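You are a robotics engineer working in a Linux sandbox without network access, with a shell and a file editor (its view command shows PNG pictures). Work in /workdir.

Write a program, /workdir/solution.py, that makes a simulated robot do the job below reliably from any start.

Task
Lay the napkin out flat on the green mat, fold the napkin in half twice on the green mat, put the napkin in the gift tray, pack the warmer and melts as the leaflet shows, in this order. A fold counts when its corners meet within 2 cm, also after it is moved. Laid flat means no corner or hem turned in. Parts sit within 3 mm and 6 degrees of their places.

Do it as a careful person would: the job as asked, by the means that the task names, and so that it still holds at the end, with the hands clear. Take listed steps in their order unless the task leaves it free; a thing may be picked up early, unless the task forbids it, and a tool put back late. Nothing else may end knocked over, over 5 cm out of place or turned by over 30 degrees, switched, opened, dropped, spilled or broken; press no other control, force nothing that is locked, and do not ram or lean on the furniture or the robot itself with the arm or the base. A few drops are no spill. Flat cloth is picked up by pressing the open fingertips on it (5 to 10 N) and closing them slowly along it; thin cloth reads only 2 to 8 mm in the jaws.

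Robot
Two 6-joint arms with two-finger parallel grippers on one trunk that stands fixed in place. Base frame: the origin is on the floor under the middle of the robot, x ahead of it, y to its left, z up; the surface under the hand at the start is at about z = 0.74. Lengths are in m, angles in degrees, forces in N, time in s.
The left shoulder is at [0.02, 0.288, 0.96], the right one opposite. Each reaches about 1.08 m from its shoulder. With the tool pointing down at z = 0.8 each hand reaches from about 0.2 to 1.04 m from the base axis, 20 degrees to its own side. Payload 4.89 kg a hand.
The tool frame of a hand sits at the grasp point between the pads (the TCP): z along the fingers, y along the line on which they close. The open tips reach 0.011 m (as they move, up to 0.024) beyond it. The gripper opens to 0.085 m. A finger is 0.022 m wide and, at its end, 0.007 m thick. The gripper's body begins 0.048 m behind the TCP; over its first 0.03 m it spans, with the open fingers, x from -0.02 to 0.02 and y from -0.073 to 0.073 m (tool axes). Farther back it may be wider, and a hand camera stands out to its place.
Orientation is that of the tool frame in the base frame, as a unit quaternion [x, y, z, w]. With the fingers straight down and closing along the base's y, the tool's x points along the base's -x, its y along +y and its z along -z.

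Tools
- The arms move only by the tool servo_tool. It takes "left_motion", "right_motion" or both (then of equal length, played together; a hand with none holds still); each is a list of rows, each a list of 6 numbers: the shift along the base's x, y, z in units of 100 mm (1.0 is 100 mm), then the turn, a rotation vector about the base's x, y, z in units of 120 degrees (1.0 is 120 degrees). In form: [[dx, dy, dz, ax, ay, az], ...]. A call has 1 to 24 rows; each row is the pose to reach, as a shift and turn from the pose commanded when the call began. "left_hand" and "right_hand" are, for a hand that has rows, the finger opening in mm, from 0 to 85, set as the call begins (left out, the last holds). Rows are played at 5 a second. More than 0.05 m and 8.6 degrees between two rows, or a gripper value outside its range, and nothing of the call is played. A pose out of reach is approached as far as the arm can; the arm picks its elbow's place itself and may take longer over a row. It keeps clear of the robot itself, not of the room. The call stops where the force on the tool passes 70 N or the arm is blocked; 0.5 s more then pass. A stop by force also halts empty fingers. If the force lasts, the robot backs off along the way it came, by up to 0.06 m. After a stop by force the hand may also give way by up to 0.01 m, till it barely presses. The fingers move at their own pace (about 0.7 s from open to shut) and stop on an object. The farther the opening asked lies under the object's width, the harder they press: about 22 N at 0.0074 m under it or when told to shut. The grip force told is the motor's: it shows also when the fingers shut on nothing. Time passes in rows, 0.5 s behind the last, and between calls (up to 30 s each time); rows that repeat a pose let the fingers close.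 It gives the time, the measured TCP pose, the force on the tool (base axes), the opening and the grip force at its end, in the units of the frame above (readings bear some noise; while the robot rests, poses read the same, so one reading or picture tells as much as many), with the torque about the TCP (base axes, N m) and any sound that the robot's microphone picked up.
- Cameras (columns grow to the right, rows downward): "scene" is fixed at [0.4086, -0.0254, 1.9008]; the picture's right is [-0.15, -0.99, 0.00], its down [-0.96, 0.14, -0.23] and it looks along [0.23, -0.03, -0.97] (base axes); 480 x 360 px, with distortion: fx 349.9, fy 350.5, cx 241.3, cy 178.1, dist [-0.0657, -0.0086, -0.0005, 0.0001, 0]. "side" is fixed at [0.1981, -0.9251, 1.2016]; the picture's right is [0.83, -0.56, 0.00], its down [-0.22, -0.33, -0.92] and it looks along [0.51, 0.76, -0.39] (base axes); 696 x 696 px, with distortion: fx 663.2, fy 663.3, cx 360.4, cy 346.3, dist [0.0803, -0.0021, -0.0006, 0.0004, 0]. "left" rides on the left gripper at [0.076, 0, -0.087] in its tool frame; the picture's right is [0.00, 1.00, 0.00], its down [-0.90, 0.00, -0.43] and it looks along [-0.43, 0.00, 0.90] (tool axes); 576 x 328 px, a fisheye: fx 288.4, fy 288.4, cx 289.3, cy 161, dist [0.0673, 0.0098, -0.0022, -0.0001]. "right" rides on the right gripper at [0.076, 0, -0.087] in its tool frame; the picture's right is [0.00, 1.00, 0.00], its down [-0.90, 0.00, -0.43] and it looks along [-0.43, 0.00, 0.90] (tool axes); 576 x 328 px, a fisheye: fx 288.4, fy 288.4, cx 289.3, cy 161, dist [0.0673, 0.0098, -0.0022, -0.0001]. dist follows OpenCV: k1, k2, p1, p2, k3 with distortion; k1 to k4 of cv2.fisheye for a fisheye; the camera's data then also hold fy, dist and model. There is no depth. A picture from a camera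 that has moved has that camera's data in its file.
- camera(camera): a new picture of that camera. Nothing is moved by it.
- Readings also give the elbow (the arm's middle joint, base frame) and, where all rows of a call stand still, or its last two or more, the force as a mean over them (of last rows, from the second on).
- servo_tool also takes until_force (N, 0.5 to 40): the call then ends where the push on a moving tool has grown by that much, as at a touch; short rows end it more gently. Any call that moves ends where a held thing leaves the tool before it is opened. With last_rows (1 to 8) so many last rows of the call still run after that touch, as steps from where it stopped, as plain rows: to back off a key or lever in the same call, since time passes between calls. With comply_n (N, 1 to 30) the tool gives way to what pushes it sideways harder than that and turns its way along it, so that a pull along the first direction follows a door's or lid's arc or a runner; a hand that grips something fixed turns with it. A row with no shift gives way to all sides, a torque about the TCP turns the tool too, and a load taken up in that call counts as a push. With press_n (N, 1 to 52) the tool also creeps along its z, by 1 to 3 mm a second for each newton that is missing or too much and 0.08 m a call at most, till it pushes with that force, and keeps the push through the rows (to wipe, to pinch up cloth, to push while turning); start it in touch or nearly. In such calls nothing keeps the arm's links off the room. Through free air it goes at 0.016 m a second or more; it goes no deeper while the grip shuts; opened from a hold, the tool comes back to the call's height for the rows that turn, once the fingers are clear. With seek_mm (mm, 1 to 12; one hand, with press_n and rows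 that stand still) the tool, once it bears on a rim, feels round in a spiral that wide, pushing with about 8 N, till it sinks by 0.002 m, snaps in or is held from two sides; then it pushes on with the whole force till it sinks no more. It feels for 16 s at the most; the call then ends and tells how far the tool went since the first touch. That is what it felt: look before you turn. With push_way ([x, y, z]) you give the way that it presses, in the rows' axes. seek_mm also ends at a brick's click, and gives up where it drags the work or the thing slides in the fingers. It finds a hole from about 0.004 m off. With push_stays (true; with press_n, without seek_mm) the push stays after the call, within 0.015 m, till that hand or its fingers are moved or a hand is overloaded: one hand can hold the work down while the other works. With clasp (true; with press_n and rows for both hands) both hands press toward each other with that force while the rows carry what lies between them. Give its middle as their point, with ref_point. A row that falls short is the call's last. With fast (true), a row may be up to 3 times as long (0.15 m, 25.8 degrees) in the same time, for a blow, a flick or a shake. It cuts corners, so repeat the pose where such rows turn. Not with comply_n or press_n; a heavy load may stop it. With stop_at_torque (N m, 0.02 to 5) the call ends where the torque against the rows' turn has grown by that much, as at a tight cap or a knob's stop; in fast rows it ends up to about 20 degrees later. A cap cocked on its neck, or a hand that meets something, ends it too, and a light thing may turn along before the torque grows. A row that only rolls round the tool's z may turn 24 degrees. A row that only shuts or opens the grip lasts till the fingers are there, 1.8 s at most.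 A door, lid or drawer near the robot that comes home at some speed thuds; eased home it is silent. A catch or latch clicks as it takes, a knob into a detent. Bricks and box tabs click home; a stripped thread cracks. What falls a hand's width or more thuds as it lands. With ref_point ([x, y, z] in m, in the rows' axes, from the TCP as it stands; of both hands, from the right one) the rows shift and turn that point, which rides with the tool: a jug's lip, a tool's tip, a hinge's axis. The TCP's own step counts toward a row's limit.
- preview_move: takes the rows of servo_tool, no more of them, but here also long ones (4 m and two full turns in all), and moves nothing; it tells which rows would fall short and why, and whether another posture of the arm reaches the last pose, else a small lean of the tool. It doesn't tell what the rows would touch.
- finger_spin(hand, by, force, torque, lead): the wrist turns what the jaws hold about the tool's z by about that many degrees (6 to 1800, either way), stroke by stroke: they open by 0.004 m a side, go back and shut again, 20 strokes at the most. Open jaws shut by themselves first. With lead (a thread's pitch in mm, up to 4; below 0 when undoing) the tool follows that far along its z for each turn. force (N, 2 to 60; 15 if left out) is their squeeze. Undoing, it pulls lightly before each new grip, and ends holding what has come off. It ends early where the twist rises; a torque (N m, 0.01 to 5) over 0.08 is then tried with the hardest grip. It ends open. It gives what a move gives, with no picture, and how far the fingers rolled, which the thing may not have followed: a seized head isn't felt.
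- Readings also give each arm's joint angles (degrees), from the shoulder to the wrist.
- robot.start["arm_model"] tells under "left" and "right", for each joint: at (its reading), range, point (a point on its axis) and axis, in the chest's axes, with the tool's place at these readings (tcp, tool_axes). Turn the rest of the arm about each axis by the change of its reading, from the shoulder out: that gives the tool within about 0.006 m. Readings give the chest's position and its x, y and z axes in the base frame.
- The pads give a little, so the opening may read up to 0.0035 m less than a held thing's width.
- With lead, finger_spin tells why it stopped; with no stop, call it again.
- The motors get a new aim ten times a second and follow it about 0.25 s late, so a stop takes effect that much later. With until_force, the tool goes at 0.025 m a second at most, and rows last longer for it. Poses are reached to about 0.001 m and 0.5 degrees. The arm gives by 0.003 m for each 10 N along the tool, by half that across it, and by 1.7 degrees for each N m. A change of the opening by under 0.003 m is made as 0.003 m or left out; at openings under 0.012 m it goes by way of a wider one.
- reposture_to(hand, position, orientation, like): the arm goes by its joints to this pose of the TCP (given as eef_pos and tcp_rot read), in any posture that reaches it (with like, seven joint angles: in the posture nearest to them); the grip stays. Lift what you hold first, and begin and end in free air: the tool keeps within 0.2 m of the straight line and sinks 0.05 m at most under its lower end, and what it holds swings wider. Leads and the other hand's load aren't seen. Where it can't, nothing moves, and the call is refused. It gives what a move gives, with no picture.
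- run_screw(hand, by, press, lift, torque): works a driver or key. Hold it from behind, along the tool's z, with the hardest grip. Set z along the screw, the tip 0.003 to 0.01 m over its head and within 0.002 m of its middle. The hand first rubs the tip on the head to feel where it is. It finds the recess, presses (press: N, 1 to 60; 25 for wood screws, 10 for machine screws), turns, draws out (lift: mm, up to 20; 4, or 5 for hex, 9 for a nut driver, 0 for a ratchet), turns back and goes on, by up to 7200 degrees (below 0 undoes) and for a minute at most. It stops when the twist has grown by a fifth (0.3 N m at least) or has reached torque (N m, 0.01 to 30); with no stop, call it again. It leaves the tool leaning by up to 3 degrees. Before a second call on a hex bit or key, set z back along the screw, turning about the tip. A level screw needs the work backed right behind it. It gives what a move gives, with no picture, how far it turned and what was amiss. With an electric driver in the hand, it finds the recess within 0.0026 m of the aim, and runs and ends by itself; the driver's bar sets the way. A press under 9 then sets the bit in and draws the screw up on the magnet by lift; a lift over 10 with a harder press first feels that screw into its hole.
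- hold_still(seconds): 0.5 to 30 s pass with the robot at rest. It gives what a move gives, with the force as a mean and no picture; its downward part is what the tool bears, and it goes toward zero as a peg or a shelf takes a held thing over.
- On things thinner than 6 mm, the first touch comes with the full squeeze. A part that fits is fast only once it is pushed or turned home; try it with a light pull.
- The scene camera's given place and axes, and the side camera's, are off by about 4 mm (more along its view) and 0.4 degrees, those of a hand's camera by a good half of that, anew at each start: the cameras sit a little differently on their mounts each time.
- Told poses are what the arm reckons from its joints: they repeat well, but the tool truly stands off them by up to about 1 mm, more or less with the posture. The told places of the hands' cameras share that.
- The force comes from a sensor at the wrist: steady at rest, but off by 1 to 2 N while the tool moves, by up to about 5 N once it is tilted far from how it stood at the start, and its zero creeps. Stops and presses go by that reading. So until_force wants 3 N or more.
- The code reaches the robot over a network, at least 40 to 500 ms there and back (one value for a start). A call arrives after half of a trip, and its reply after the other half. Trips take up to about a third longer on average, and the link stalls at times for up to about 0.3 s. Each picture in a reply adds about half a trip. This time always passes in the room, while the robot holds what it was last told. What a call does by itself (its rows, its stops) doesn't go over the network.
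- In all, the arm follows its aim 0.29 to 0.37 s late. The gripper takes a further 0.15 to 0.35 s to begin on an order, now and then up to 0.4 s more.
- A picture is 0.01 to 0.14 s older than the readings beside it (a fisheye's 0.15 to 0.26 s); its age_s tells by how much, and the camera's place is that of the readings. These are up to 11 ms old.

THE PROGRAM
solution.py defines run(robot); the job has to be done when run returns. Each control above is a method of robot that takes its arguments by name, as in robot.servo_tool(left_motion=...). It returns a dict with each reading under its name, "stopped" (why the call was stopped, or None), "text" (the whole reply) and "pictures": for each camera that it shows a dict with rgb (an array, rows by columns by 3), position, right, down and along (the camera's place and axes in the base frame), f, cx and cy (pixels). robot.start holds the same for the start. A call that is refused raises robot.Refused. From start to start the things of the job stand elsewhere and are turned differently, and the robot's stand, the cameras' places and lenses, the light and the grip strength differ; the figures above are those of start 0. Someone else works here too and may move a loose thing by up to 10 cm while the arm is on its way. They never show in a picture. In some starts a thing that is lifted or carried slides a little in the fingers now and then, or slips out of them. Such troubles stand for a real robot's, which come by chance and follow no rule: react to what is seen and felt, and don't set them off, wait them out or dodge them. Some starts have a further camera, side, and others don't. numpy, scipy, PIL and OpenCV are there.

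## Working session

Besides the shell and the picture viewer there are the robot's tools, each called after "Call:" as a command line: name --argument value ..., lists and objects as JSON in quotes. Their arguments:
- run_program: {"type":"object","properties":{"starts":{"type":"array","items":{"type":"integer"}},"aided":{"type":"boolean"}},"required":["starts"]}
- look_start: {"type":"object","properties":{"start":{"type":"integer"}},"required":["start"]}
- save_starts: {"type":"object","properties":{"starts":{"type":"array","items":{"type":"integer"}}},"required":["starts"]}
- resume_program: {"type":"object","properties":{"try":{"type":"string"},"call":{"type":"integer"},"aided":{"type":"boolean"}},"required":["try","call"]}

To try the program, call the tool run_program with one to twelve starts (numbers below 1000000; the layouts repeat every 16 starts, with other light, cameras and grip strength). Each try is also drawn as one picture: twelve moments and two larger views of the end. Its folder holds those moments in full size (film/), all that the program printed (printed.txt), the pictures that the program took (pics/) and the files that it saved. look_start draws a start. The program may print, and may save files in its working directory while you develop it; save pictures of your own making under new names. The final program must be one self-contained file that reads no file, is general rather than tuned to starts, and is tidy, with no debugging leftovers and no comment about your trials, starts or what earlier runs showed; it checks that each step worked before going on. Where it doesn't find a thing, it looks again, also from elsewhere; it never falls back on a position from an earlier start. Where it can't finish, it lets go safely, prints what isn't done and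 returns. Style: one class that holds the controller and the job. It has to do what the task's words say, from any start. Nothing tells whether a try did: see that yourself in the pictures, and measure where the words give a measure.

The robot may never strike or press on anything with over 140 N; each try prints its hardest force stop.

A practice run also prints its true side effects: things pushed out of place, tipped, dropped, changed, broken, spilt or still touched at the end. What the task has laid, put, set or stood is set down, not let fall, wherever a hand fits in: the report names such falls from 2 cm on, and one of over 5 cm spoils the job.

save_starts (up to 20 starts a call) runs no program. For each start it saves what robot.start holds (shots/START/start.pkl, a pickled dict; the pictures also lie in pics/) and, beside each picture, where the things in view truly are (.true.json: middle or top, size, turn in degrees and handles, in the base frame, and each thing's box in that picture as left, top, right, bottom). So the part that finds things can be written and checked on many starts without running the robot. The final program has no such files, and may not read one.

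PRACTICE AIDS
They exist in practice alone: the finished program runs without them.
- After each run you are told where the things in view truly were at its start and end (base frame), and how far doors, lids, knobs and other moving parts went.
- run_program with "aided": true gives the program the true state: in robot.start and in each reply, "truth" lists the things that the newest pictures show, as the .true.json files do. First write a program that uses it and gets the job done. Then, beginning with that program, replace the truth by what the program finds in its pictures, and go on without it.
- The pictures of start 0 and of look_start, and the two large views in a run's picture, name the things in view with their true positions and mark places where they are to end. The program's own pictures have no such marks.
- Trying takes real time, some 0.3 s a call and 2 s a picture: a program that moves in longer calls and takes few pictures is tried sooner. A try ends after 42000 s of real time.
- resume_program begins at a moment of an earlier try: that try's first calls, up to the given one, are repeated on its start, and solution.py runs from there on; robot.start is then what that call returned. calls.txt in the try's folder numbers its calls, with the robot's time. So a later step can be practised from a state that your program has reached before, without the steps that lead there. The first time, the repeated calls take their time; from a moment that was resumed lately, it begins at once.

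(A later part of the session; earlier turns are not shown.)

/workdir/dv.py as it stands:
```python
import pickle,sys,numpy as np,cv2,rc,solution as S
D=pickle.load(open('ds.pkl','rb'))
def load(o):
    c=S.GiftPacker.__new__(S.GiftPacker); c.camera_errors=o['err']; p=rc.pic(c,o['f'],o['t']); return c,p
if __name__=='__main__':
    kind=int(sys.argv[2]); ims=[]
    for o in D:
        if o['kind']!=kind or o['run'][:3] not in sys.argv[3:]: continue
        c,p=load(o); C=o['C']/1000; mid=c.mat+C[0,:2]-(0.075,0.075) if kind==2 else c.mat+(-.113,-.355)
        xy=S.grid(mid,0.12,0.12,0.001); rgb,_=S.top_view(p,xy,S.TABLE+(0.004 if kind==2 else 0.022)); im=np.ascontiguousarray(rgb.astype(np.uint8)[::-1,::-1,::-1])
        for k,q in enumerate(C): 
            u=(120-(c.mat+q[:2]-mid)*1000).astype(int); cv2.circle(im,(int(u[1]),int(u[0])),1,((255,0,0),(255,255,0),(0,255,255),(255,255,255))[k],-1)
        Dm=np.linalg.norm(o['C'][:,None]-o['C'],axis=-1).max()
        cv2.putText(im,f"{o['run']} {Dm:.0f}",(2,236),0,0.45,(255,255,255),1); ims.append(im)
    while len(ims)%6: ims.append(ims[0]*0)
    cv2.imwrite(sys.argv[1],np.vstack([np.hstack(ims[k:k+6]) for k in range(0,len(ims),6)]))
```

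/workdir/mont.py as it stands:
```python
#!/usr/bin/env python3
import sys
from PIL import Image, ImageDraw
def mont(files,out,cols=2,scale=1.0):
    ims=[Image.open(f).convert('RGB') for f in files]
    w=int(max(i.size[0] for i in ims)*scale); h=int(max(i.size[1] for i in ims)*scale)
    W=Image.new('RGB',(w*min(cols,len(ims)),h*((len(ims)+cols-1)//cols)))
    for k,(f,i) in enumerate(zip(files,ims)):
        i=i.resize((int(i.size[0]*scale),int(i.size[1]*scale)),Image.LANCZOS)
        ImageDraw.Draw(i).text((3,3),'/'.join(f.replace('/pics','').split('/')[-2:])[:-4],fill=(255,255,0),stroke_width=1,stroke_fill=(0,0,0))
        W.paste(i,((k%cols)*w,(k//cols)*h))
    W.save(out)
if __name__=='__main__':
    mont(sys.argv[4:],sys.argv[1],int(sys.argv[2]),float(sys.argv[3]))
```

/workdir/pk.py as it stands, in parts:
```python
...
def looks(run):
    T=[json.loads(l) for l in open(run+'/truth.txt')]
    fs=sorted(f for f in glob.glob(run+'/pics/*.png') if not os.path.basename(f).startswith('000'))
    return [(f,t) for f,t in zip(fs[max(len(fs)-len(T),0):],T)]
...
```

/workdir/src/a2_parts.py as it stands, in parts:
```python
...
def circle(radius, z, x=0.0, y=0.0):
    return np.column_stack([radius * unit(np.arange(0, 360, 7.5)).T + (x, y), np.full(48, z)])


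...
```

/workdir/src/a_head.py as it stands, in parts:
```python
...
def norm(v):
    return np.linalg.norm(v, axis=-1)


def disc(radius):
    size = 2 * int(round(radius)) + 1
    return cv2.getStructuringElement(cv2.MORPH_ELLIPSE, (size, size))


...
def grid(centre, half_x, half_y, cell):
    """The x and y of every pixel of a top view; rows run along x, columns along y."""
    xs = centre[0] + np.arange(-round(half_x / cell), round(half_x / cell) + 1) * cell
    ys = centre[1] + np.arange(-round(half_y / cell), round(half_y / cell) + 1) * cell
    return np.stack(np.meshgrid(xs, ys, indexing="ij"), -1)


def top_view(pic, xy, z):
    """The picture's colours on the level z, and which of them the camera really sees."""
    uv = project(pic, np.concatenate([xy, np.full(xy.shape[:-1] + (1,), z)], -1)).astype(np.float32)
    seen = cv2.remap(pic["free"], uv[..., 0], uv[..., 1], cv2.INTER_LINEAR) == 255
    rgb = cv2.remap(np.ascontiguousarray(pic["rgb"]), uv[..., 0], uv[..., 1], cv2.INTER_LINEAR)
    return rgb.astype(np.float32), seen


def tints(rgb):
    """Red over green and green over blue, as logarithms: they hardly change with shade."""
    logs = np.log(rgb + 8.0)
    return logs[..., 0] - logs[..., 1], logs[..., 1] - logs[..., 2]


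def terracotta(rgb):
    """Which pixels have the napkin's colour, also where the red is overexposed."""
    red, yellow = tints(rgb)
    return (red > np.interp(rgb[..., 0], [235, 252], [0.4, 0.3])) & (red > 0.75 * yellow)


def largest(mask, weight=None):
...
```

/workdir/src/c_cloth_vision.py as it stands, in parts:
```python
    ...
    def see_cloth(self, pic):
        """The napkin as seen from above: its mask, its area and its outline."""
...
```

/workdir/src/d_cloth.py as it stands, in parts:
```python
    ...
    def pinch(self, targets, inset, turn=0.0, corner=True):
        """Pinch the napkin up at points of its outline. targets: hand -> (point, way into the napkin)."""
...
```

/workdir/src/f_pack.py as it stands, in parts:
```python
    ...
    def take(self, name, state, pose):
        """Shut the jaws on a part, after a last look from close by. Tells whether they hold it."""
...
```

View /workdir/v/f3all.png

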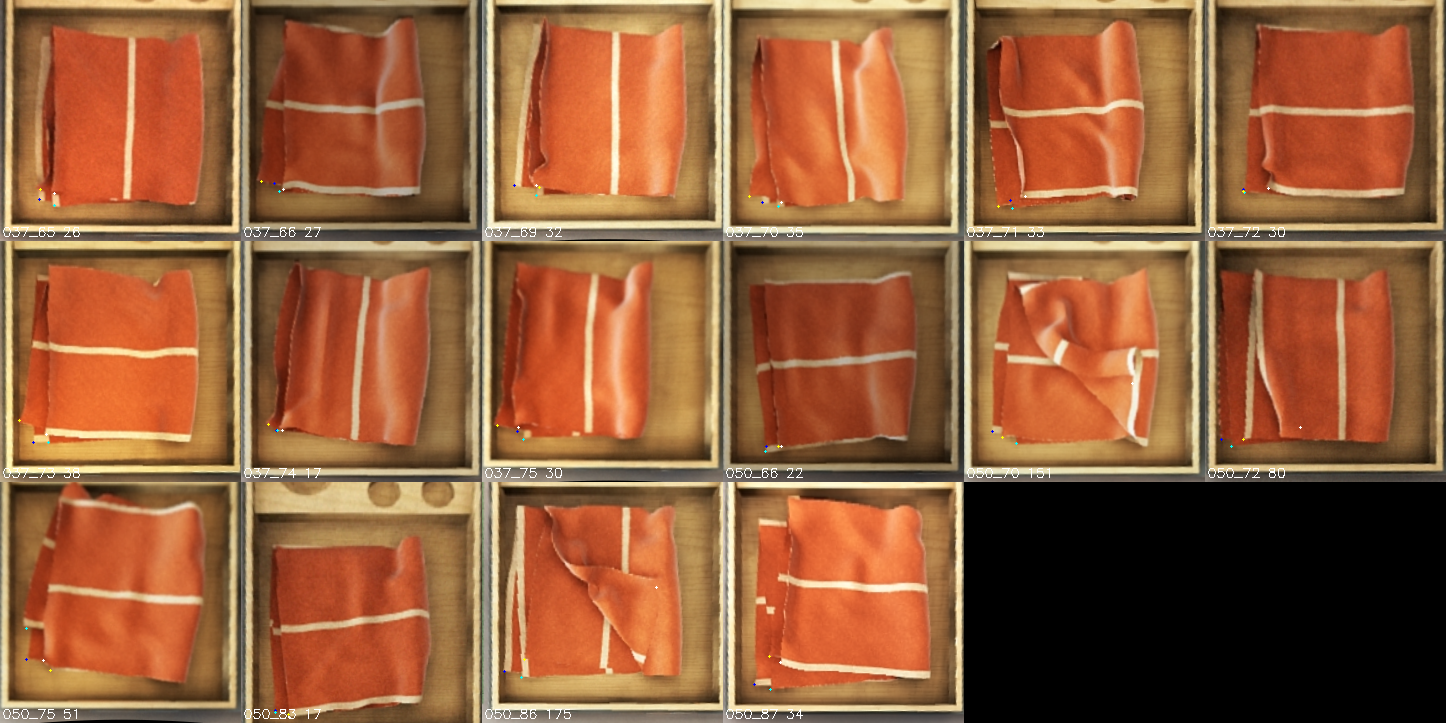

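```bash
cd /workdir && cat > ie.py <<'E'
import sys,numpy as np,cv2,solution as S
from scipy import ndimage
from dv import D,load
def edges(c,p,mid,z):
    xy=S.grid(mid,0.12,0.12,0.001); rgb,seen=S.top_view(p,xy,z); rgb=cv2.GaussianBlur(rgb,(0,0),0.8)
    red=S.tints(rgb)[0]; strong=S.terracotta(rgb)&(rgb[...,0]>30)
    mask=ndimage.binary_fill_holes(S.largest(cv2.morphologyEx(strong.astype(np.uint8),cv2.MORPH_CLOSE,S.disc(7))>0))
    plain=ndimage.binary_erosion(mask&(red>0.8*np.median(red[mask])),iterations=2)
    L=np.log(rgb[...,0]+rgb[...,1]+10)
    def sm(s): return cv2.GaussianBlur(L*plain,(0,0),s)/np.maximum(cv2.GaussianBlur(plain.astype(np.float32),(0,0),s),1e-3)
    E=(sm(2.5)-sm(0.6))*plain
    return xy,rgb,mask,E
if __name__=='__main__':
  kind=int(sys.argv[2]); ims=[]
  for o in D:
    if o['kind']!=kind or o['run'][:3] not in sys.argv[3:]: continue
    c,p=load(o); C=o['C']/1000; mid=c.mat+C[0,:2]-(0.075,0.075) if kind==2 else c.mat+(-.113,-.355)
    xy,rgb,mask,E=edges(c,p,mid,S.TABLE+(0.004 if kind==2 else 0.022))
    im=np.clip(128-E*2500,0,255).astype(np.uint8); im=np.dstack([im]*3); im[~mask]=(60,30,0); im[E>0.03]=(0,0,255); im=np.ascontiguousarray(im[::-1,::-1])
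    for k,q in enumerate(C):
        u=(120-(c.mat+q[:2]-mid)*1000).astype(int); cv2.circle(im,(int(u[1]),int(u[0])),1,((255,0,0),(255,255,0),(0,255,255),(0,255,0))[k],-1)
    Dm=np.linalg.norm(o['C'][:,None]-o['C'],axis=-1).max()
    cv2.putText(im,f"{o['run']} {Dm:.0f}",(2,236),0,0.45,(255,255,255),1); ims.append(im)
  while len(ims)%6: ims.append(ims[0]*0)
  cv2.imwrite(sys.argv[1],np.vstack([np.hstack(ims[k:k+6]) for k in range(0,len(ims),6)]))
E
python3 ie.py v/e3.png 3 037 050
```

```text
(no output)
```

View /workdir/v/e3.png

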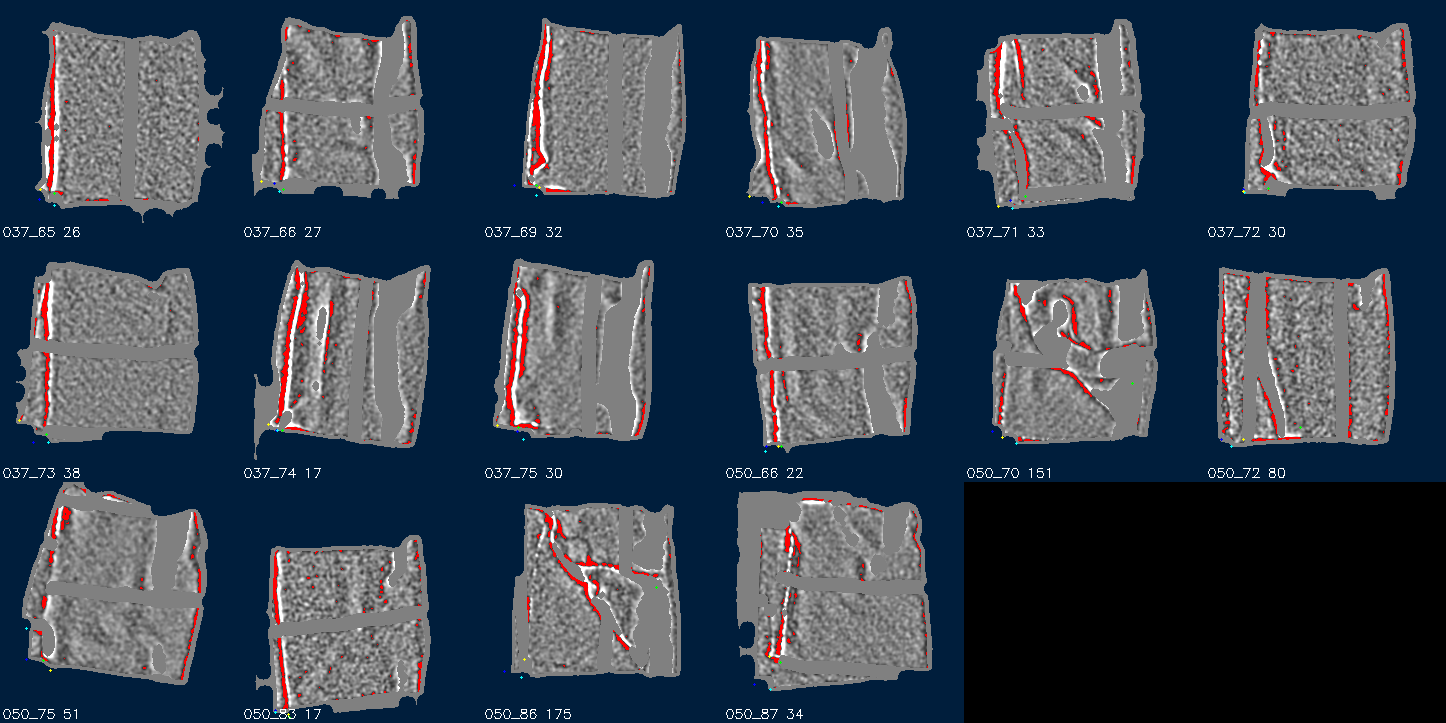

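```bash
cd /workdir && grep -n "STOP\|SHORT" runs/050_*/log.txt | grep -v "until_force\|touch\|push on" | cut -c1-330 | head -30; n=$(grep -n "abandon" runs/050_start85/log.txt | head -1 | cut -d: -f1); sed -n "$((n-16)),$((n+10))p" runs/050_start85/log.txt | cut -c1-300; cat st.py
```

```text
runs/050_start65/log.txt:57:[765s c102.0] SHORT left [-0.001, 0.001, -0.004, 0.0, -0.473, 0.006]
runs/050_start65/log.txt:90:[1550s c172.1] SHORT right [-0.001, -0.001, -0.006, 0.116, -0.326, -0.234]
runs/050_start65/log.txt:111:[1948s c209.6]    servo_tool {'left_motion': 15, 'right_motion': 15} STOP stopped in row 15 (right hand): the held thing left the tool; the commanded pose is now the measured one |l [0.7674, 0.2961, 1.0988][45.0, -0.0, 0.0] F[0.4, 0.1, -0.7] w0.002 g6.7 |r [0.7649, 0.0042, 1.0994][135.0, 3.0, 2.0] F[
runs/050_start65/log.txt:156:[2965s c299.8] SHORT right [-0.001, -0.001, -0.004, -0.037, -0.134, -0.406]
runs/050_start65/log.txt:219:[3793s c408.3] SHORT left [-0.0, 0.0, -0.005, 0.128, -0.511, 0.037]
runs/050_start65/log.txt:240:[4115s c447.1] SHORT left [-0.0, 0.001, -0.004, -0.305, -0.344, 0.229]
runs/050_start66/log.txt:146:[2152s c239.4] SHORT left [-0.001, 0.001, -0.004, 0.469, -0.078, 0.244]
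runs/050_start66/log.txt:213:[2808s c301.5] SHORT left [-0.0, 0.001, -0.004, -0.19, -0.03, -0.591]
runs/050_start66/log.txt:214:[2808s c301.5] SHORT right [-0.0, -0.002, -0.005, -0.303, 0.112, -0.217]
runs/050_start70/log.txt:94:[1523s c158.6] SHORT right [0.001, -0.0, -0.004, 0.0, 0.195, 0.121]
runs/050_start70/log.txt:107:[1620s c174.5] SHORT right [-0.001, -0.0, -0.006, -0.201, -0.318, -0.322]
runs/050_start70/log.txt:130:[1892s c198.7] SHORT right [-0.001, -0.0, -0.004, -0.148, -0.385, -0.273]
runs/050_start70/log.txt:203:[2693s c265.1] SHORT left [-0.001, 0.0, -0.004, 0.129, -0.256, -0.24]
runs/050_start70/log.txt:204:[2693s c265.1] SHORT right [-0.001, -0.001, -0.007, -0.102, 0.343, -0.901]
runs/050_start70/log.txt:404:[3627s c493.8]    servo_tool {'press_n': 8, 'seek_mm': 4, 'right_motion': 1} STOP stopped in row 1 (right hand): it sank and bears again, or is held from two sides; the commanded pose is now the measured one |r [0.8125, -0.1303, 0.7981][1.0, -0.0, 0.0] F[0.7, 0.2, 0.6] w0.0299 g27.1
runs/050_start70/log.txt:494:[3951s c592.3]    servo_tool {'right_motion': 14} STOP stopped in row 12 (right hand): the held thing left the tool; the commanded pose is now the measured one |r [0.7529, -0.1252, 0.8546][20.0, 0.0, -0.0] F[-0.1, -0.5, -0.5] w0.0188 g0.1
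runs/050_start70/log.txt:524:[4086s c627.9]    servo_tool {'press_n': 8, 'seek_mm': 4, 'right_motion': 1} STOP stopped in row 1 (right hand): it sank and bears again, or is held from two sides; the commanded pose is now the measured one |r [0.761, -0.0767, 0.7984][25.0, 0.0, 0.0] F[-0.2, -0.9, 1.1] w0.0296 g27.1
runs/050_start71/log.txt:68:[939s c115.5] SHORT right [-0.001, -0.0, -0.004, 0.175, -0.124, -0.299]
runs/050_start71/log.txt:100:[1426s c166.6] SHORT left [0.0, 0.0, -0.004, 0.488, 0.007, -0.617]
runs/050_start71/log.txt:102:[1459s c168.9]    servo_tool {'left_motion': 1, 'right_motion': 1} STOP stopped in row 1 (left hand): the held thing left the tool; the commanded pose is now the measured one |l [0.6678, 0.2979, 1.1027][44.0, 0.0, 0.0] F[0.6, 0.1, -0.1] w0.0 g0.1 |r [0.6687, -0.0022, 1.1022][135.0, -0.0, -0.0] F[0.6,
runs/050_start71/log.txt:174:[2850s c293.1] SHORT right [-0.002, 0.001, -0.004, 0.385, -0.299, -0.125]
runs/050_start71/log.txt:196:[3142s c329.4] SHORT left [-0.0, 0.0, -0.004, -0.044, -0.573, -0.002]
runs/050_start71/log.txt:287:[4041s c421.9] SHORT right [-0.0, -0.001, -0.005, 0.271, 0.227, -0.25]
runs/050_start72/log.txt:109:[1490s c172.2] SHORT left [-0.001, 0.0, -0.004, -0.028, -0.648, 0.002]
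runs/050_start72/log.txt:175:[2242s c238.0] SHORT right [0.0, -0.001, -0.004, -0.069, 0.113, 0.012]
runs/050_start73/log.txt:79:[1177s c146.5] SHORT right [-0.0, -0.0, -0.004, 0.063, -0.293, -0.543]
runs/050_start73/log.txt:93:[1551s c175.5] SHORT right [-0.001, -0.0, -0.005, 0.088, -0.244, -0.198]
runs/050_start73/log.txt:144:[2302s c244.4] SHORT left [-0.002, -0.0, -0.004, 0.326, -0.645, -0.176]
runs/050_start73/log.txt:228:[3607s c371.2] SHORT right [-0.002, -0.001, -0.004, 0.155, -0.733, -0.017]
runs/050_start73/log.txt:243:[3887s c395.8] SHORT right [-0.001, -0.0, -0.005, -0.145, -0.469, -0.172]
[1546s c169.6]    servo_tool {'press_n': 3, 'left_motion': 5, 'right_motion': 5}  |l [0.6107, 0.4199, 0.765][135.0, 0.0, -0.0] F[1.1, -2.6, 2.6] w0.0296 g0.3 |r [0.6113, 0.1088, 0.7649][58.0, 0.0, 0.0] F[0.9, 2.7, 3.9] w0.0299 g0.2
[1562s c170.8]    servo_tool {'left_motion': 3, 'right_motion': 3}  |l [0.6098, 0.4203, 0.8487][135.0, 0.0, 0.0] F[0.2, 0.0, -0.9] w0.0296 g0.2 |r [0.6105, 0.1078, 0.8488][58.0, -0.0, -0.0] F[0.2, -0.2, -0.4] w0.0299 g0.0
[1573s c175.3]    servo_tool {'left_motion': 19, 'left_hand': 85.0, 'right_motion': 19, 'right_hand': 85.0}  |l [0.6864, 0.2636, 1.1697][0.0, 0.0, 0.0] F[0.5, 0.1, -0.7] w0.0853 g0.0 |r [0.6262, -0.1955, 1.0001][-0.0, 0.0, -0.0] F[-0.3, 0.2, -0.2] w0.0853 g0.1
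[1574s c175.3]    look left 20
[1574s c175.3] N8 SEEN None 2.1 0.0 0.5 0.1 [324 323 324 324] 0.007 area 0.1085 TRUE open 0.97 top 0.75 [[103, 217, 2], [-231, 199, 2], [-215, -126, 1], [114, -112, 1]]
[1574s c175.3] hem 1 [np.float64(5.4), np.float64(1.6), np.float64(4.3), np.float64(6.4)]
[1580s c178.2]    servo_tool {'left_motion': 10, 'left_hand': 38.0, 'right_motion': 10, 'right_hand': 38.0}  |l [0.8874, 0.1506, 0.8381][-42.0, -0.0, 0.0] F[-0.3, -0.2, 0.0] w0.038 g0.0 |r [0.6028, 0.1356, 0.8377][48.0, -0.0, -1.0] F[0.1, -0.1, 0.0] w0.0385 g0.0
[1582s c178.2]    look left 21
[1583s c178.2]    look right 22
[1589s c179.9]    servo_tool {'left_motion': 4, 'right_motion': 4}  |l [0.8906, 0.1516, 0.7677][-42.0, -0.0, 0.0] F[0.1, -0.5, 0.4] w0.038 g0.0 |r [0.6043, 0.1386, 0.7679][48.0, 0.0, 0.0] F[-0.1, -0.1, 0.5] w0.0385 g0.0
[1598s c181.2]    servo_tool {'press_n': 6, 'left_motion': 3, 'right_motion': 3}  |l [0.8906, 0.1514, 0.764][-42.0, -0.0, 0.0] F[-0.7, -0.2, 6.0] w0.0385 g0.6 |r [0.6045, 0.1388, 0.7641][48.0, 0.0, 0.0] F[-0.8, -0.8, 6.3] w0.0387 g0.4
[1644s c186.9]    servo_tool {'press_n': 6, 'left_motion': 1, 'left_hand': 0.0, 'right_motion': 1, 'right_hand': 0.0}  |l [0.8904, 0.1513, 0.7656][-42.0, 0.0, -0.0] F[-1.7, 0.0, 6.5] w0.0016 g1.3 |r [0.6057, 0.139, 0.7658][48.0, 0.0, 0.0] F[2.3, -0.7, 5.2] w0.0021 g24.8
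[1651s c187.8]    servo_tool {'left_motion': 1, 'right_motion': 1}  |l [0.8904, 0.1513, 0.7656][-42.0, 0.0, -0.0] F[-1.9, 0.1, 6.5] w0.0016 g1.3 |r [0.6057, 0.139, 0.7658][48.0, 0.0, 0.0] F[2.5, -0.8, 5.5] w0.0021 g25.0
[1693s c191.6]    servo_tool {'left_motion': 15, 'right_motion': 15}  |l [0.7657, 0.3869, 1.0991][45.0, -0.0, -0.0] F[0.5, -0.3, -0.3] w0.0 g20.2 |r [0.7613, 0.0982, 1.0992][135.0, 9.0, 7.0] F[0.3, -0.2, -0.1] w0.0021 g24.9
[1695s c191.6]    look left 23
[1698s c191.6]    look right 24
[1698s c191.6] N9 abandon  TRUE open 0.17 top 1.087 [[-36, 34, 2], [-13, -165, 46], [-14, -166, 347], [-5, -144, 48]]
[1715s c193.2]    servo_tool {'left_motion': 1, 'left_hand': 36.0}  |l [0.7658, 0.3866, 1.099][45.0, -0.0, -0.0] F[0.2, -0.2, -0.3] w0.0359 g0.1
[1724s c194.1]    servo_tool {'left_motion': 1}  |l [0.7658, 0.3866, 1.099][45.0, -0.0, -0.0] F[0.6, 0.0, 0.0] w0.0359 g0.1
[1748s c196.2]    servo_tool {'left_motion': 7}  |l [0.6755, 0.5142, 1.0008][-0.0, -0.0, 0.0] F[0.1, -0.2, 0.1] w0.0359 g0.0
[1804s c200.2]    servo_tool {'right_motion': 16} STOP stopped in row 16 (right hand): the arm was blocked (forearm on something outside); the commanded pose is now the measured one |r [0.8653, 0.2653, 0.7954][135.0, 44.0, 38.0] F[1.2, -0.5, 1.3] w0.0021 g25.0
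[1804s c200.2]       TEXT the right forearm leant on something, up to 59 N
[1804s c200.2]       TEXT stops so far: 1
[1804s c200.2]       TEXT stopped in row 16 (right hand): the arm was blocked (forearm on something outside); the commanded pose is now the measured one
[1822s c201.7]    servo_tool {'right_motion': 1, 'right_hand': 36.0}  |r [0.8661, 0.2643, 0.7954][135.0, 44.0, 38.0] F[1.1, -0.2, 2.0] w0.0359 g0.0
[1822s c201.7]       TEXT stops so far: 1
[1826s c202.7]    servo_tool {'right_motion': 2}  |r [0.8664, 0.2646, 0.8498][135.0, 44.0, 37.0] F[0.9, 0.0, 0.9] w0.0359 g0.0
import re,glob,sys,numpy as np,ast
for d in sorted(glob.glob(sys.argv[1]+'_start*')):
    print('==',d); out=[]
    for l in open(d+'/log.txt'):
        m=re.match(r'\[\d+s c([\d.]+)\] (N\d+|VAR|SHORT|hem|\s+TEXT) ?(.*)',l)
        if not m: continue
        t,k,r=m.groups(); t=int(float(t))
        if k=='VAR': out.append(r); continue
        if k=='hem': out.append('hem'+r[0]); continue
        if 'TEXT' in k:
            if 'left the' in r or 'force' in r or 'block' in r: out.append('!!'+r[15:60])
            continue
        if k=='SHORT': continue
        w=r.split()
        if w[0]=='SEEN': out.append(f'\n  {t} {k} S{w[1]}'+(' '+' '.join(w[2:6]) if w[1]=='None' else ''))
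        elif w[0]=='trail': out.append(w[1])
        elif w[0] in('corner',): out.append(w[1])
        elif w[0] in ('abandon','lifted','opened','stroked','hang','tips','ends'): out.append(w[0])
        elif w[0]=='swept': out.append(f'swept({float(w[1])*1000:.1f},{float(w[2])*1000:.1f})')
        elif w[0].startswith('stowed'): out.append(r[:34])
    print(' '.join(out))
```

```bash
cd /workdir && python3 st.py runs/050 | cut -c1-420
```

```text
== runs/050_start65

  53 N1 SNone 0.8 6.0 2.2 2.3 L=0.347 L=0.429 d=0.290 hang 
  192 N8 SNone 1.0 0.7 0.2 1.3 hem1 !!15 (right hand): the held thing left the tool abandon 
  227 N10 SNone 5.6 8.1 4.6 4.8 L=0.425 d=0.283 hang 
  316 N15 SNone 2.1 0.3 0.1 2.1 hem1 hang 
  355 N17 SNone 0.4 0.2 2.1 0.3 hem3 hang 
  389 N19 SNone 0.2 2.1 0.5 0.2 hem2 hang 
  429 N21 S0 tips hang
== runs/050_start66

  48 N1 SNone 4.3 5.5 2.1 8.3 L=0.399 L=0.416 d=0.270 hang 
  167 N8 SNone 1.1 0.7 0.5 2.0 hem1 hang 
  201 N10 S0 tips hang 
  225 N13 S1 ends swept(8.1,8.8) lifted ends ends opened 
  274 N24 S2 ends swept(4.7,6.8) stowed [170. 168.] 0.093  TRUE ope !!12 (right hand): the force on the tool change !!12 (right hand): the force on the tool change !!11 (right hand): the force on the tool change !!9 (right hand): the force on the tool changed !!12 (right hand): the force on the tool change !!11 (right hand): the force on the tool change !!12 (right hand): the force on the tool change !!12 (right hand
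== runs/050_start70

  45 N1 SNone 2.1 5.2 1.7 2.5 L=0.309 L=0.433 d=0.297 hang 
  163 N8 S0 tips hang 
  186 N11 S1 ends swept(2.0,2.3) lifted ends ends opened 
  239 N22 S2 ends swept(4.1,8.4) stowed [167. 169.] 0.091  TRUE ope !!11 (right hand): the force on the tool change !!11 (right hand): the force on the tool change !!11 (right hand): the force on the tool change !!8 (right hand): the force on the tool changed !!12 (right hand): the force on the tool change !!10 (right hand): the force on the tool change !!12 (right hand): the force on the tool change !!12 (right hand
== runs/050_start71

  48 N1 SNone 4.0 1.9 0.7 4.2 L=0.414 d=0.270 hang 
  134 N6 SNone 1.1 0.6 0.4 1.9 hem1 !!1 (left hand): the held thing left the tool;  abandon 
  185 N8 SNone 1.5 5.6 5.2 5.3 L=0.434 d=0.262 hang 
  275 N13 SNone 2.2 0.8 0.5 1.6 hem1 hang 
  313 N15 S0 tips hang 
  340 N18 S1 ends swept(7.2,9.6) lifted ends ends opened 
  391 N29 S2 ends swept(8.0,6.4)
== runs/050_start72

  49 N1 SNone 1.9 1.0 1.2 2.2 L=0.408 d=0.289 hang 
  133 N6 S0 tips hang 
  156 N9 S1 ends swept(9.9,2.7) lifted ends ends opened 
  206 N20 S2 ends swept(10.6,8.0) stowed [177. 178.] 0.108  TRUE ope !!11 (right hand): the force on the tool change !!12 (right hand): the force on the tool change !!11 (right hand): the force on the tool change !!12 (right hand): the force on the tool change !!11 (right hand): the force on the tool change !!12 (right hand): the force on the tool change !!11 (right hand): the force on the tool change !!12 (right han
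== runs/050_start73

  51 N1 SNone 5.8 13.7 2.5 3.1 L=0.385 L=0.406 d=0.282 hang 
  196 N8 S0 tips hang 
  226 N11 S1 ends swept(6.5,2.4) lifted ends ends opened 
  288 N22 SNone 1.5 0.7 2.1 0.7 L=0.369 L=0.432 d=0.291 hang 
  415 N29 SNone 1.2 0.4 0.4 3.4 hem1 hang
== runs/050_start75

  47 N1 SNone 4.8 2.7 2.7 1.7 L=0.377 L=0.401 d=0.301 hang 
  164 N8 SNone 0.5 0.4 0.5 0.1 hem1 hang 
  200 N10 S0 tips hang 
  229 N13 S1 ends swept(2.4,2.4) lifted ends ends opened 
  276 N24 S2 ends swept(7.9,3.2) stowed [179. 187.] 0.114  TRUE ope !!9 (right hand): the force on the tool changed !!11 (right hand): the force on the tool change !!11 (right hand): the force on the tool change !!12 (right hand): the force on the tool change !!12 (right hand): the force on the tool change !!12 (right hand): the force on the tool change !!11 (right hand): the force on the tool change
== runs/050_start77

  44 N1 SNone 8.8 2.6 5.7 3.9 L=0.415 d=0.282 hang 
  121 N6 SNone 0.5 0.2 0.4 0.1 hem1 hang 
  170 N8 S0 tips hang 
  196 N11 S1 ends swept(3.1,2.4) lifted ends ends opened 
  239 N22 SNone 5.6 0.5 2.4 5.6 abandon 
  249 N25 SNone 0.4 0.6 0.5 0.5 L=0.335 L=0.329 L=0.339 L=0.322 abandon 
  406 N35 SNone 0.7 2.0 5.8 4.3 L=0.339
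== runs/050_start83

  46 N1 SNone 3.6 1.9 1.4 2.7 L=0.342 L=0.445 d=0.290 hang 
  196 N8 SNone 1.2 0.3 0.6 2.5 hem1 hang 
  235 N10 S0 tips hang 
  264 N13 S1 ends swept(2.0,4.4) lifted ends ends opened 
  311 N24 S2 ends swept(4.0,3.2) stowed [171. 165.] 0.094  TRUE ope !!4 (right hand): the held thing left the tool; !!11 (right hand): the force on the tool change !!9 (right hand): the held thing left the tool; !!11 (right hand): the force on the tool change !!10 (right hand): the held thing left the tool
== runs/050_start85

  44 N1 SNone 3.5 5.1 1.7 1.6 L=0.386 L=0.411 d=0.282 hang 
  175 N8 SNone 2.1 0.0 0.5 0.1 hem1 abandon !!16 (right hand): the arm was blocked (forearm 
  207 N10 SNone 1.6 2.9 5.6 5.6 L=0.329 L=0.437 d=0.273 hang 
  316 N17 SNone 1.5 0.2 0.4 3.2 hem1 hang 
  354 N19 S0 tips hang 
  380 N22 S1 ends swept(2.3,4.4) lifted ends ends opened 
  425 N33 S2 ends swept(11.7,7.5)
== runs/050_start86

  56 N1 SNone 2.0 4.7 1.9 2.4 L=0.340 L=0.431 d=0.300 hang 
  190 N8 S0 tips hang 
  222 N11 S1 ends swept(4.7,4.0) lifted ends ends opened 
  295 N22 S2 ends swept(10.0,3.2) stowed [176. 174.] 0.103  TRUE ope !!12 (right hand): the force on the tool change !!12 (right hand): the force on the tool change !!11 (right hand): the force on the tool change !!9 (right hand): the force on the tool changed !!12 (right hand): the force on the tool change !!12 (right hand): the force on the tool change
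== runs/050_start87

  46 N1 SNone 3.9 1.9 0.8 4.1 L=0.408 d=0.294 hang 
  129 N6 SNone 0.2 0.2 0.3 0.3 hem1 hang 
  178 N8 S0 tips hang 
  206 N11 S1 ends swept(2.4,2.4) lifted ends ends opened 
  255 N22 S2 ends swept(12.0,3.6) stowed [200. 192.] 0.108  TRUE ope !!12 (right hand): the force on the tool change !!12 (right hand): the force on the tool change !!12 (right hand): the force on the tool change !!12 (right hand): the force on the tool change !!12 (right hand): the force on the tool change !!11 (right hand): the force on the tool change !!11 (right hand): the force on the tool change
```

```bash
cd /workdir && grep "N2[2-9]\|N3[0-9]" runs/050_start77/log.txt | cut -c1-200; grep "N2[2-9]" runs/050_start73/log.txt | cut -c1-200; python3 mont.py v/u77.png 6 0.62 runs/050_start77/n2[2-9].png runs/050_start77/n3*.png runs/050_start73/n2[2-7].png
```

```text
[2471s c239.8] N22 SEEN None 5.6 0.5 2.4 5.6 [421 173 383   2] 0.100 area 0.0317 TRUE open 0.26 top 0.763 [[163, 28, 1], [151, 31, 4], [158, 25, 3], [133, 23, 23]]
[2472s c239.8] N23 tip area 0.0317 TRUE open 0.26 top 0.763 [[163, 28, 1], [151, 31, 4], [158, 25, 3], [133, 23, 23]]
[2486s c243.4] N24 abandon  TRUE open 0.26 top 0.763 [[163, 28, 1], [151, 31, 4], [158, 25, 3], [133, 23, 23]]
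[2503s c249.6] N25 SEEN None 0.4 0.6 0.5 0.5 [166 172 171 167] 0.009 area 0.0297 TRUE open 0.26 top 0.763 [[163, 28, 1], [151, 31, 4], [158, 25, 3], [133, 23, 23]]
[2503s c249.6] N26 tip area 0.0297 TRUE open 0.26 top 0.763 [[163, 28, 1], [151, 31, 4], [158, 25, 3], [133, 23, 23]]
[2822s c277.1] N27 trail L=0.335 area 0.0427 TRUE open 0.35 top 0.779 [[-63, 48, 1], [-49, 20, 1], [251, 127, 24], [232, 122, 14]]
[2855s c282.1] N28 tip area 0.0427 TRUE open 0.35 top 0.779 [[-63, 48, 1], [-49, 20, 1], [251, 127, 24], [232, 122, 14]]
[3258s c323.7] N29 trail L=0.329 area 0.0448 TRUE open 0.38 top 0.774 [[147, 100, 1], [99, 135, 1], [-47, -63, 12], [-17, -55, 7]]
[3287s c328.8] N30 tip area 0.0448 TRUE open 0.38 top 0.774 [[147, 100, 1], [99, 135, 1], [-47, -63, 12], [-17, -55, 7]]
[3592s c360.6] N31 trail L=0.339 area 0.0405 TRUE open 0.33 top 0.77 [[-65, 15, 1], [-51, -6, 1], [251, 129, 20], [222, 118, 15]]
[3610s c365.8] N32 tip area 0.0405 TRUE open 0.33 top 0.77 [[-65, 15, 1], [-51, -6, 1], [251, 129, 20], [222, 118, 15]]
[3897s c395.3] N33 trail L=0.322 area 0.0420 TRUE open 0.37 top 0.769 [[204, 137, 1], [148, 167, 5], [-77, 12, 1], [-25, -41, 8]]
[3931s c400.2] N34 abandon  TRUE open 0.38 top 0.768 [[205, 137, 1], [148, 167, 5], [-77, 12, 1], [-25, -42, 8]]
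[3948s c406.2] N35 SEEN None 0.7 2.0 5.8 4.3 [158 311  50 329] 0.041 area 0.0432 TRUE open 0.38 top 0.768 [[205, 137, 1], [148, 167, 5], [-77, 12, 1], [-25, -42, 8]]
[3948s c406.2] N36 tip area 0.0432 TRUE open 0.38 top 0.768 [[205, 137, 1], [148, 167, 5], [-77, 12, 1], [-25, -42, 8]]
[4174s c427.6] N37 trail L=0.339 area 0.0394 TRUE open 0.33 top 0.783 [[150, 124, 1], [95, 141, 5], [-68, -44, 7], [-39, -30, 10]]
[4195s c432.8] N38 tip area 0.0394 TRUE open 0.33 top 0.783 [[150, 124, 1], [95, 141, 5], [-68, -44, 7], [-39, -30, 10]]
[2785s c288.5] N22 SEEN None 1.5 0.7 2.1 0.7 [156 179 129 178] 0.022 area 0.0299 TRUE open 0.27 top 0.762 [[150, 35, 4], [113, 28, 3], [131, 35, 3], [124, 38, 4]]
[2785s c288.5] N23 tip area 0.0299 TRUE open 0.27 top 0.762 [[150, 35, 4], [113, 28, 3], [131, 35, 3], [124, 38, 4]]
[3098s c319.0] N24 trail L=0.369 area 0.0504 TRUE open 0.45 top 0.763 [[-69, -98, 1], [-71, -11, 2], [258, 13, 1], [137, -6, 8]]
[3122s c324.7] N25 tip area 0.0504 TRUE open 0.45 top 0.763 [[-69, -98, 1], [-71, -11, 2], [258, 13, 1], [137, -6, 8]]
[3393s c354.4] N26 trail L=0.432 area 0.0369 TRUE open 0.33 top 0.778 [[252, 131, 38], [-28, 20, 21], [-171, -42, 1], [-45, 32, 1]]
[3747s c383.5] N27 corner d=0.291 area 0.0637 TRUE open 0.59 top 0.77 [[104, 244, 29], [-131, 56, 1], [63, -213, 1], [-45, -38, 8]]
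[3906s c396.9] N28 hang span 0.269  TRUE open 0.11 top 1.097 [[-49, 152, 357], [-49, -155, 337], [-59, -136, 27], [12, 138, 92]]
[4069s c415.6] N29 SEEN None 1.2 0.4 0.4 3.4 [321 323 257 304] 0.042 area 0.0959 TRUE open 0.84 top 0.764 [[-210, 183, 8], [-206, -143, 1], [122, -148, 1], [14, 97, 8]]
```

View /workdir/v/u77.png

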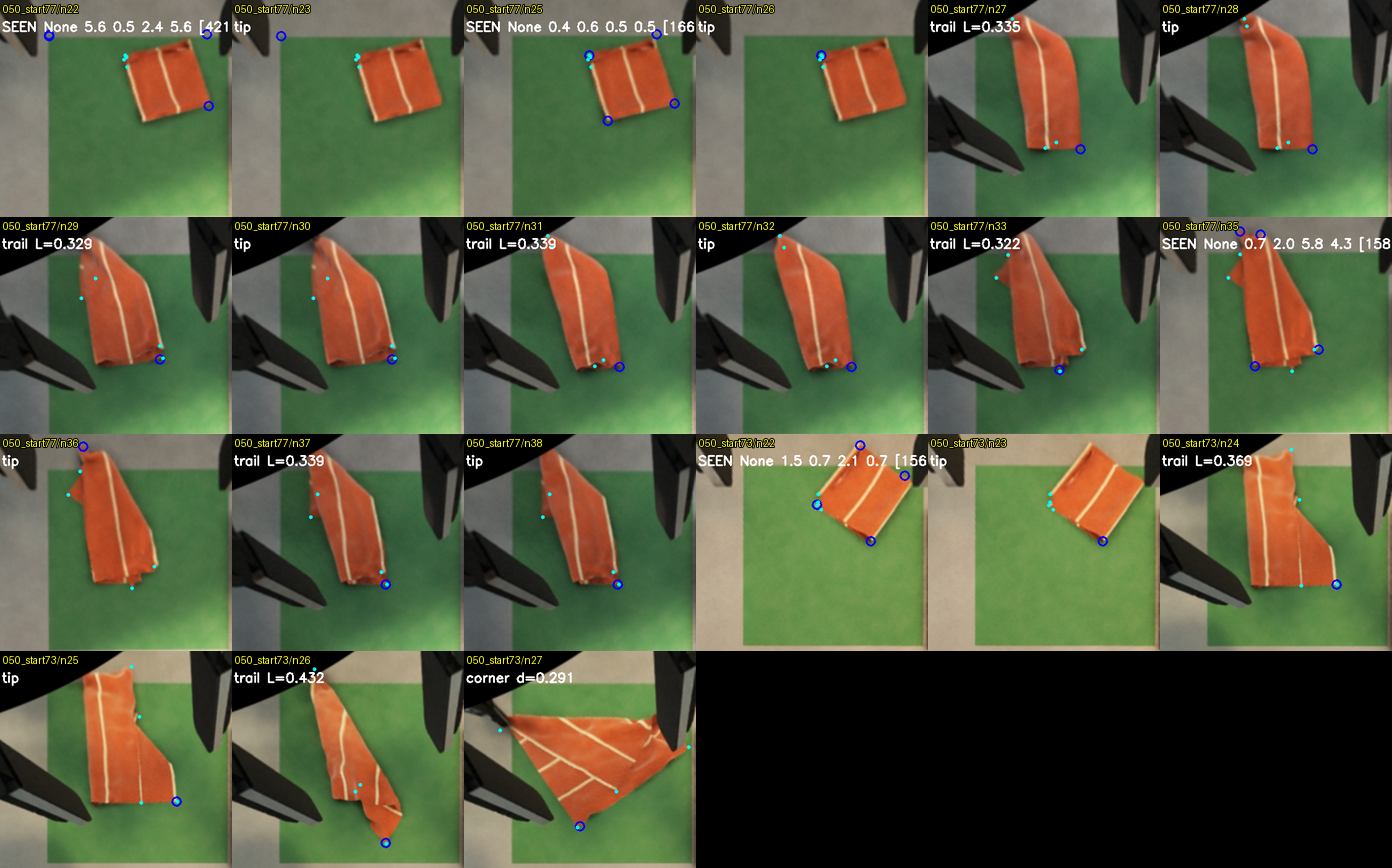

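```bash
cd /workdir
cat > ie2.py <<'E'
import sys,numpy as np,cv2,solution as S,pk,rc
from scipy import ndimage
from dv import D,load
for o in D:
    if o['kind']!=3 or o['run'][:3] not in ('037','050'): continue
    c,p=load(o); mid=c.mat+(-.113,-.355); xy=S.grid(mid,0.12,0.12,0.001); rgb,seen=S.top_view(p,xy,0.762); rgb=cv2.GaussianBlur(rgb,(0,0),0.8); r,y=S.tints(rgb)
    core=S.largest(S.terracotta(rgb)&(r>0.55)); m=np.median(r[core]); hull=cv2.morphologyEx(((r>0.7*m)).astype(np.uint8),cv2.MORPH_CLOSE,S.disc(7))>0
    st=ndimage.binary_erosion(hull,iterations=6)&(r<0.3*m); wood=(np.abs(xy-mid).max(-1)<0.1)&~ndimage.binary_dilation(hull,iterations=9)
    q=lambda a,k:np.round(np.percentile(a[k],[5,50,95]),2).tolist() if k.any() else None
    print(o['run'],'cloth r',q(r,core),'y',q(y,core),'R',int(np.median(rgb[...,0][core])),'| stripe r',q(r,st),'y',q(y,st),'| wood r',q(r,wood),'y',q(y,wood))
d='runs/050_start77'; c=rc.ctl(d); L=pk.looks(d); import re
last=None
for l in open(d+'/log.txt'):
    m=re.search(r'look (\w+) (\d+)',l)
    if m: last=int(m.group(2))
    if ' N22 ' in l: break
p=rc.pic(c,*L[last-1]); cl=c.see_cloth(p); lab,n=ndimage.label(cl['mask'])
for k in range(1,n+1): print(k,(lab==k).sum(),np.round(cl['xy'][lab==k].mean(0)-c.mat,3),cl['rgb'][lab==k].mean(0))
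cv2.imwrite('v/b77.png',np.hstack([cv2.resize(p['rgb'][...,::-1],(745,424))[:415],np.where(cl['mask'][...,None],255,cl['rgb'])[::-1,::-1,::-1].astype(np.uint8).repeat(1,0).__getitem__(slice(0,401)).__array__().take(np.minimum(np.arange(415),400),0)]))
E
python3 ie2.py
```

```text
037_65 cloth r [0.7, 0.85, 0.91] y [0.44, 0.55, 0.62] R 201 | stripe r [0.13, 0.17, 0.24] y [0.22, 0.25, 0.28] | wood r [0.32, 0.36, 0.39] y [0.45, 0.49, 0.56]
037_66 cloth r [0.6, 0.8, 1.0] y [0.44, 0.57, 0.64] R 155 | stripe r [0.07, 0.15, 0.23] y [0.09, 0.18, 0.3] | wood r [0.27, 0.32, 0.36] y [0.45, 0.5, 0.55]
037_69 cloth r [0.6, 0.72, 0.9] y [0.42, 0.59, 0.65] R 219 | stripe r [0.02, 0.07, 0.2] y [0.11, 0.17, 0.25] | wood r [0.19, 0.26, 0.34] y [0.43, 0.51, 0.55]
037_70 cloth r [0.59, 0.75, 0.88] y [0.47, 0.57, 0.63] R 204 | stripe r [0.05, 0.13, 0.21] y [0.13, 0.24, 0.29] | wood r [0.2, 0.26, 0.38] y [0.43, 0.51, 0.55]
037_71 cloth r [0.62, 0.84, 0.95] y [0.48, 0.6, 0.67] R 188 | stripe r [0.1, 0.16, 0.24] y [0.22, 0.28, 0.35] | wood r [0.25, 0.31, 0.35] y [0.5, 0.55, 0.58]
037_72 cloth r [0.68, 0.83, 0.89] y [0.45, 0.53, 0.58] R 177 | stripe r [0.11, 0.17, 0.24] y [0.2, 0.25, 0.3] | wood r [0.28, 0.31, 0.34] y [0.43, 0.48, 0.53]
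037_73 cloth r [0.68, 0.76, 0.93] y [0.61, 0.72, 0.76] R 225 | stripe r [0.07, 0.12, 0.21] y [0.27, 0.31, 0.35] | wood r [0.25, 0.33, 0.4] y [0.55, 0.63, 0.71]
037_74 cloth r [0.61, 0.82, 0.97] y [0.39, 0.53, 0.63] R 164 | stripe r [0.1, 0.13, 0.23] y [0.19, 0.21, 0.25] | wood r [0.24, 0.3, 0.4] y [0.42, 0.48, 0.54]
037_75 cloth r [0.61, 0.84, 1.02] y [0.49, 0.62, 0.7] R 196 | stripe r [0.08, 0.14, 0.24] y [0.16, 0.26, 0.3] | wood r [0.25, 0.31, 0.38] y [0.41, 0.59, 0.63]
050_66 cloth r [0.61, 0.81, 0.93] y [0.42, 0.52, 0.59] R 141 | stripe r [0.07, 0.14, 0.23] y [0.09, 0.19, 0.3] | wood r [0.22, 0.33, 0.37] y [0.45, 0.5, 0.55]
050_70 cloth r [0.59, 0.72, 0.87] y [0.48, 0.58, 0.63] R 204 | stripe r [0.06, 0.11, 0.2] y [0.12, 0.2, 0.26] | wood r [0.21, 0.28, 0.36] y [0.44, 0.51, 0.55]
050_72 cloth r [0.67, 0.86, 0.94] y [0.47, 0.55, 0.61] R 161 | stripe r [0.13, 0.19, 0.25] y [0.18, 0.28, 0.33] | wood r [0.28, 0.31, 0.34] y [0.45, 0.49, 0.53]
050_75 cloth r [0.6, 0.77, 0.96] y [0.5, 0.59, 0.68] R 198 | stripe r [0.08, 0.16, 0.22] y [0.16, 0.26, 0.34] | wood r [0.22, 0.36, 0.39] y [0.4, 0.58, 0.64]
050_83 cloth r [0.67, 0.83, 0.92] y [0.44, 0.55, 0.61] R 177 | stripe r [0.1, 0.17, 0.23] y [0.19, 0.26, 0.3] | wood r [0.12, 0.28, 0.33] y [0.31, 0.48, 0.54]
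050_86 cloth r [0.59, 0.77, 0.88] y [0.46, 0.58, 0.62] R 202 | stripe r [0.07, 0.15, 0.22] y [0.16, 0.24, 0.3] | wood r [0.19, 0.26, 0.33] y [0.41, 0.5, 0.53]
050_87 cloth r [0.58, 0.74, 0.89] y [0.48, 0.57, 0.6] R 224 | stripe r [0.04, 0.11, 0.2] y [0.11, 0.2, 0.25] | wood r [0.27, 0.33, 0.37] y [0.46, 0.48, 0.52]
1 14083 [ 0.108 -0.066] [177.26007   90.14881   55.047794]
```

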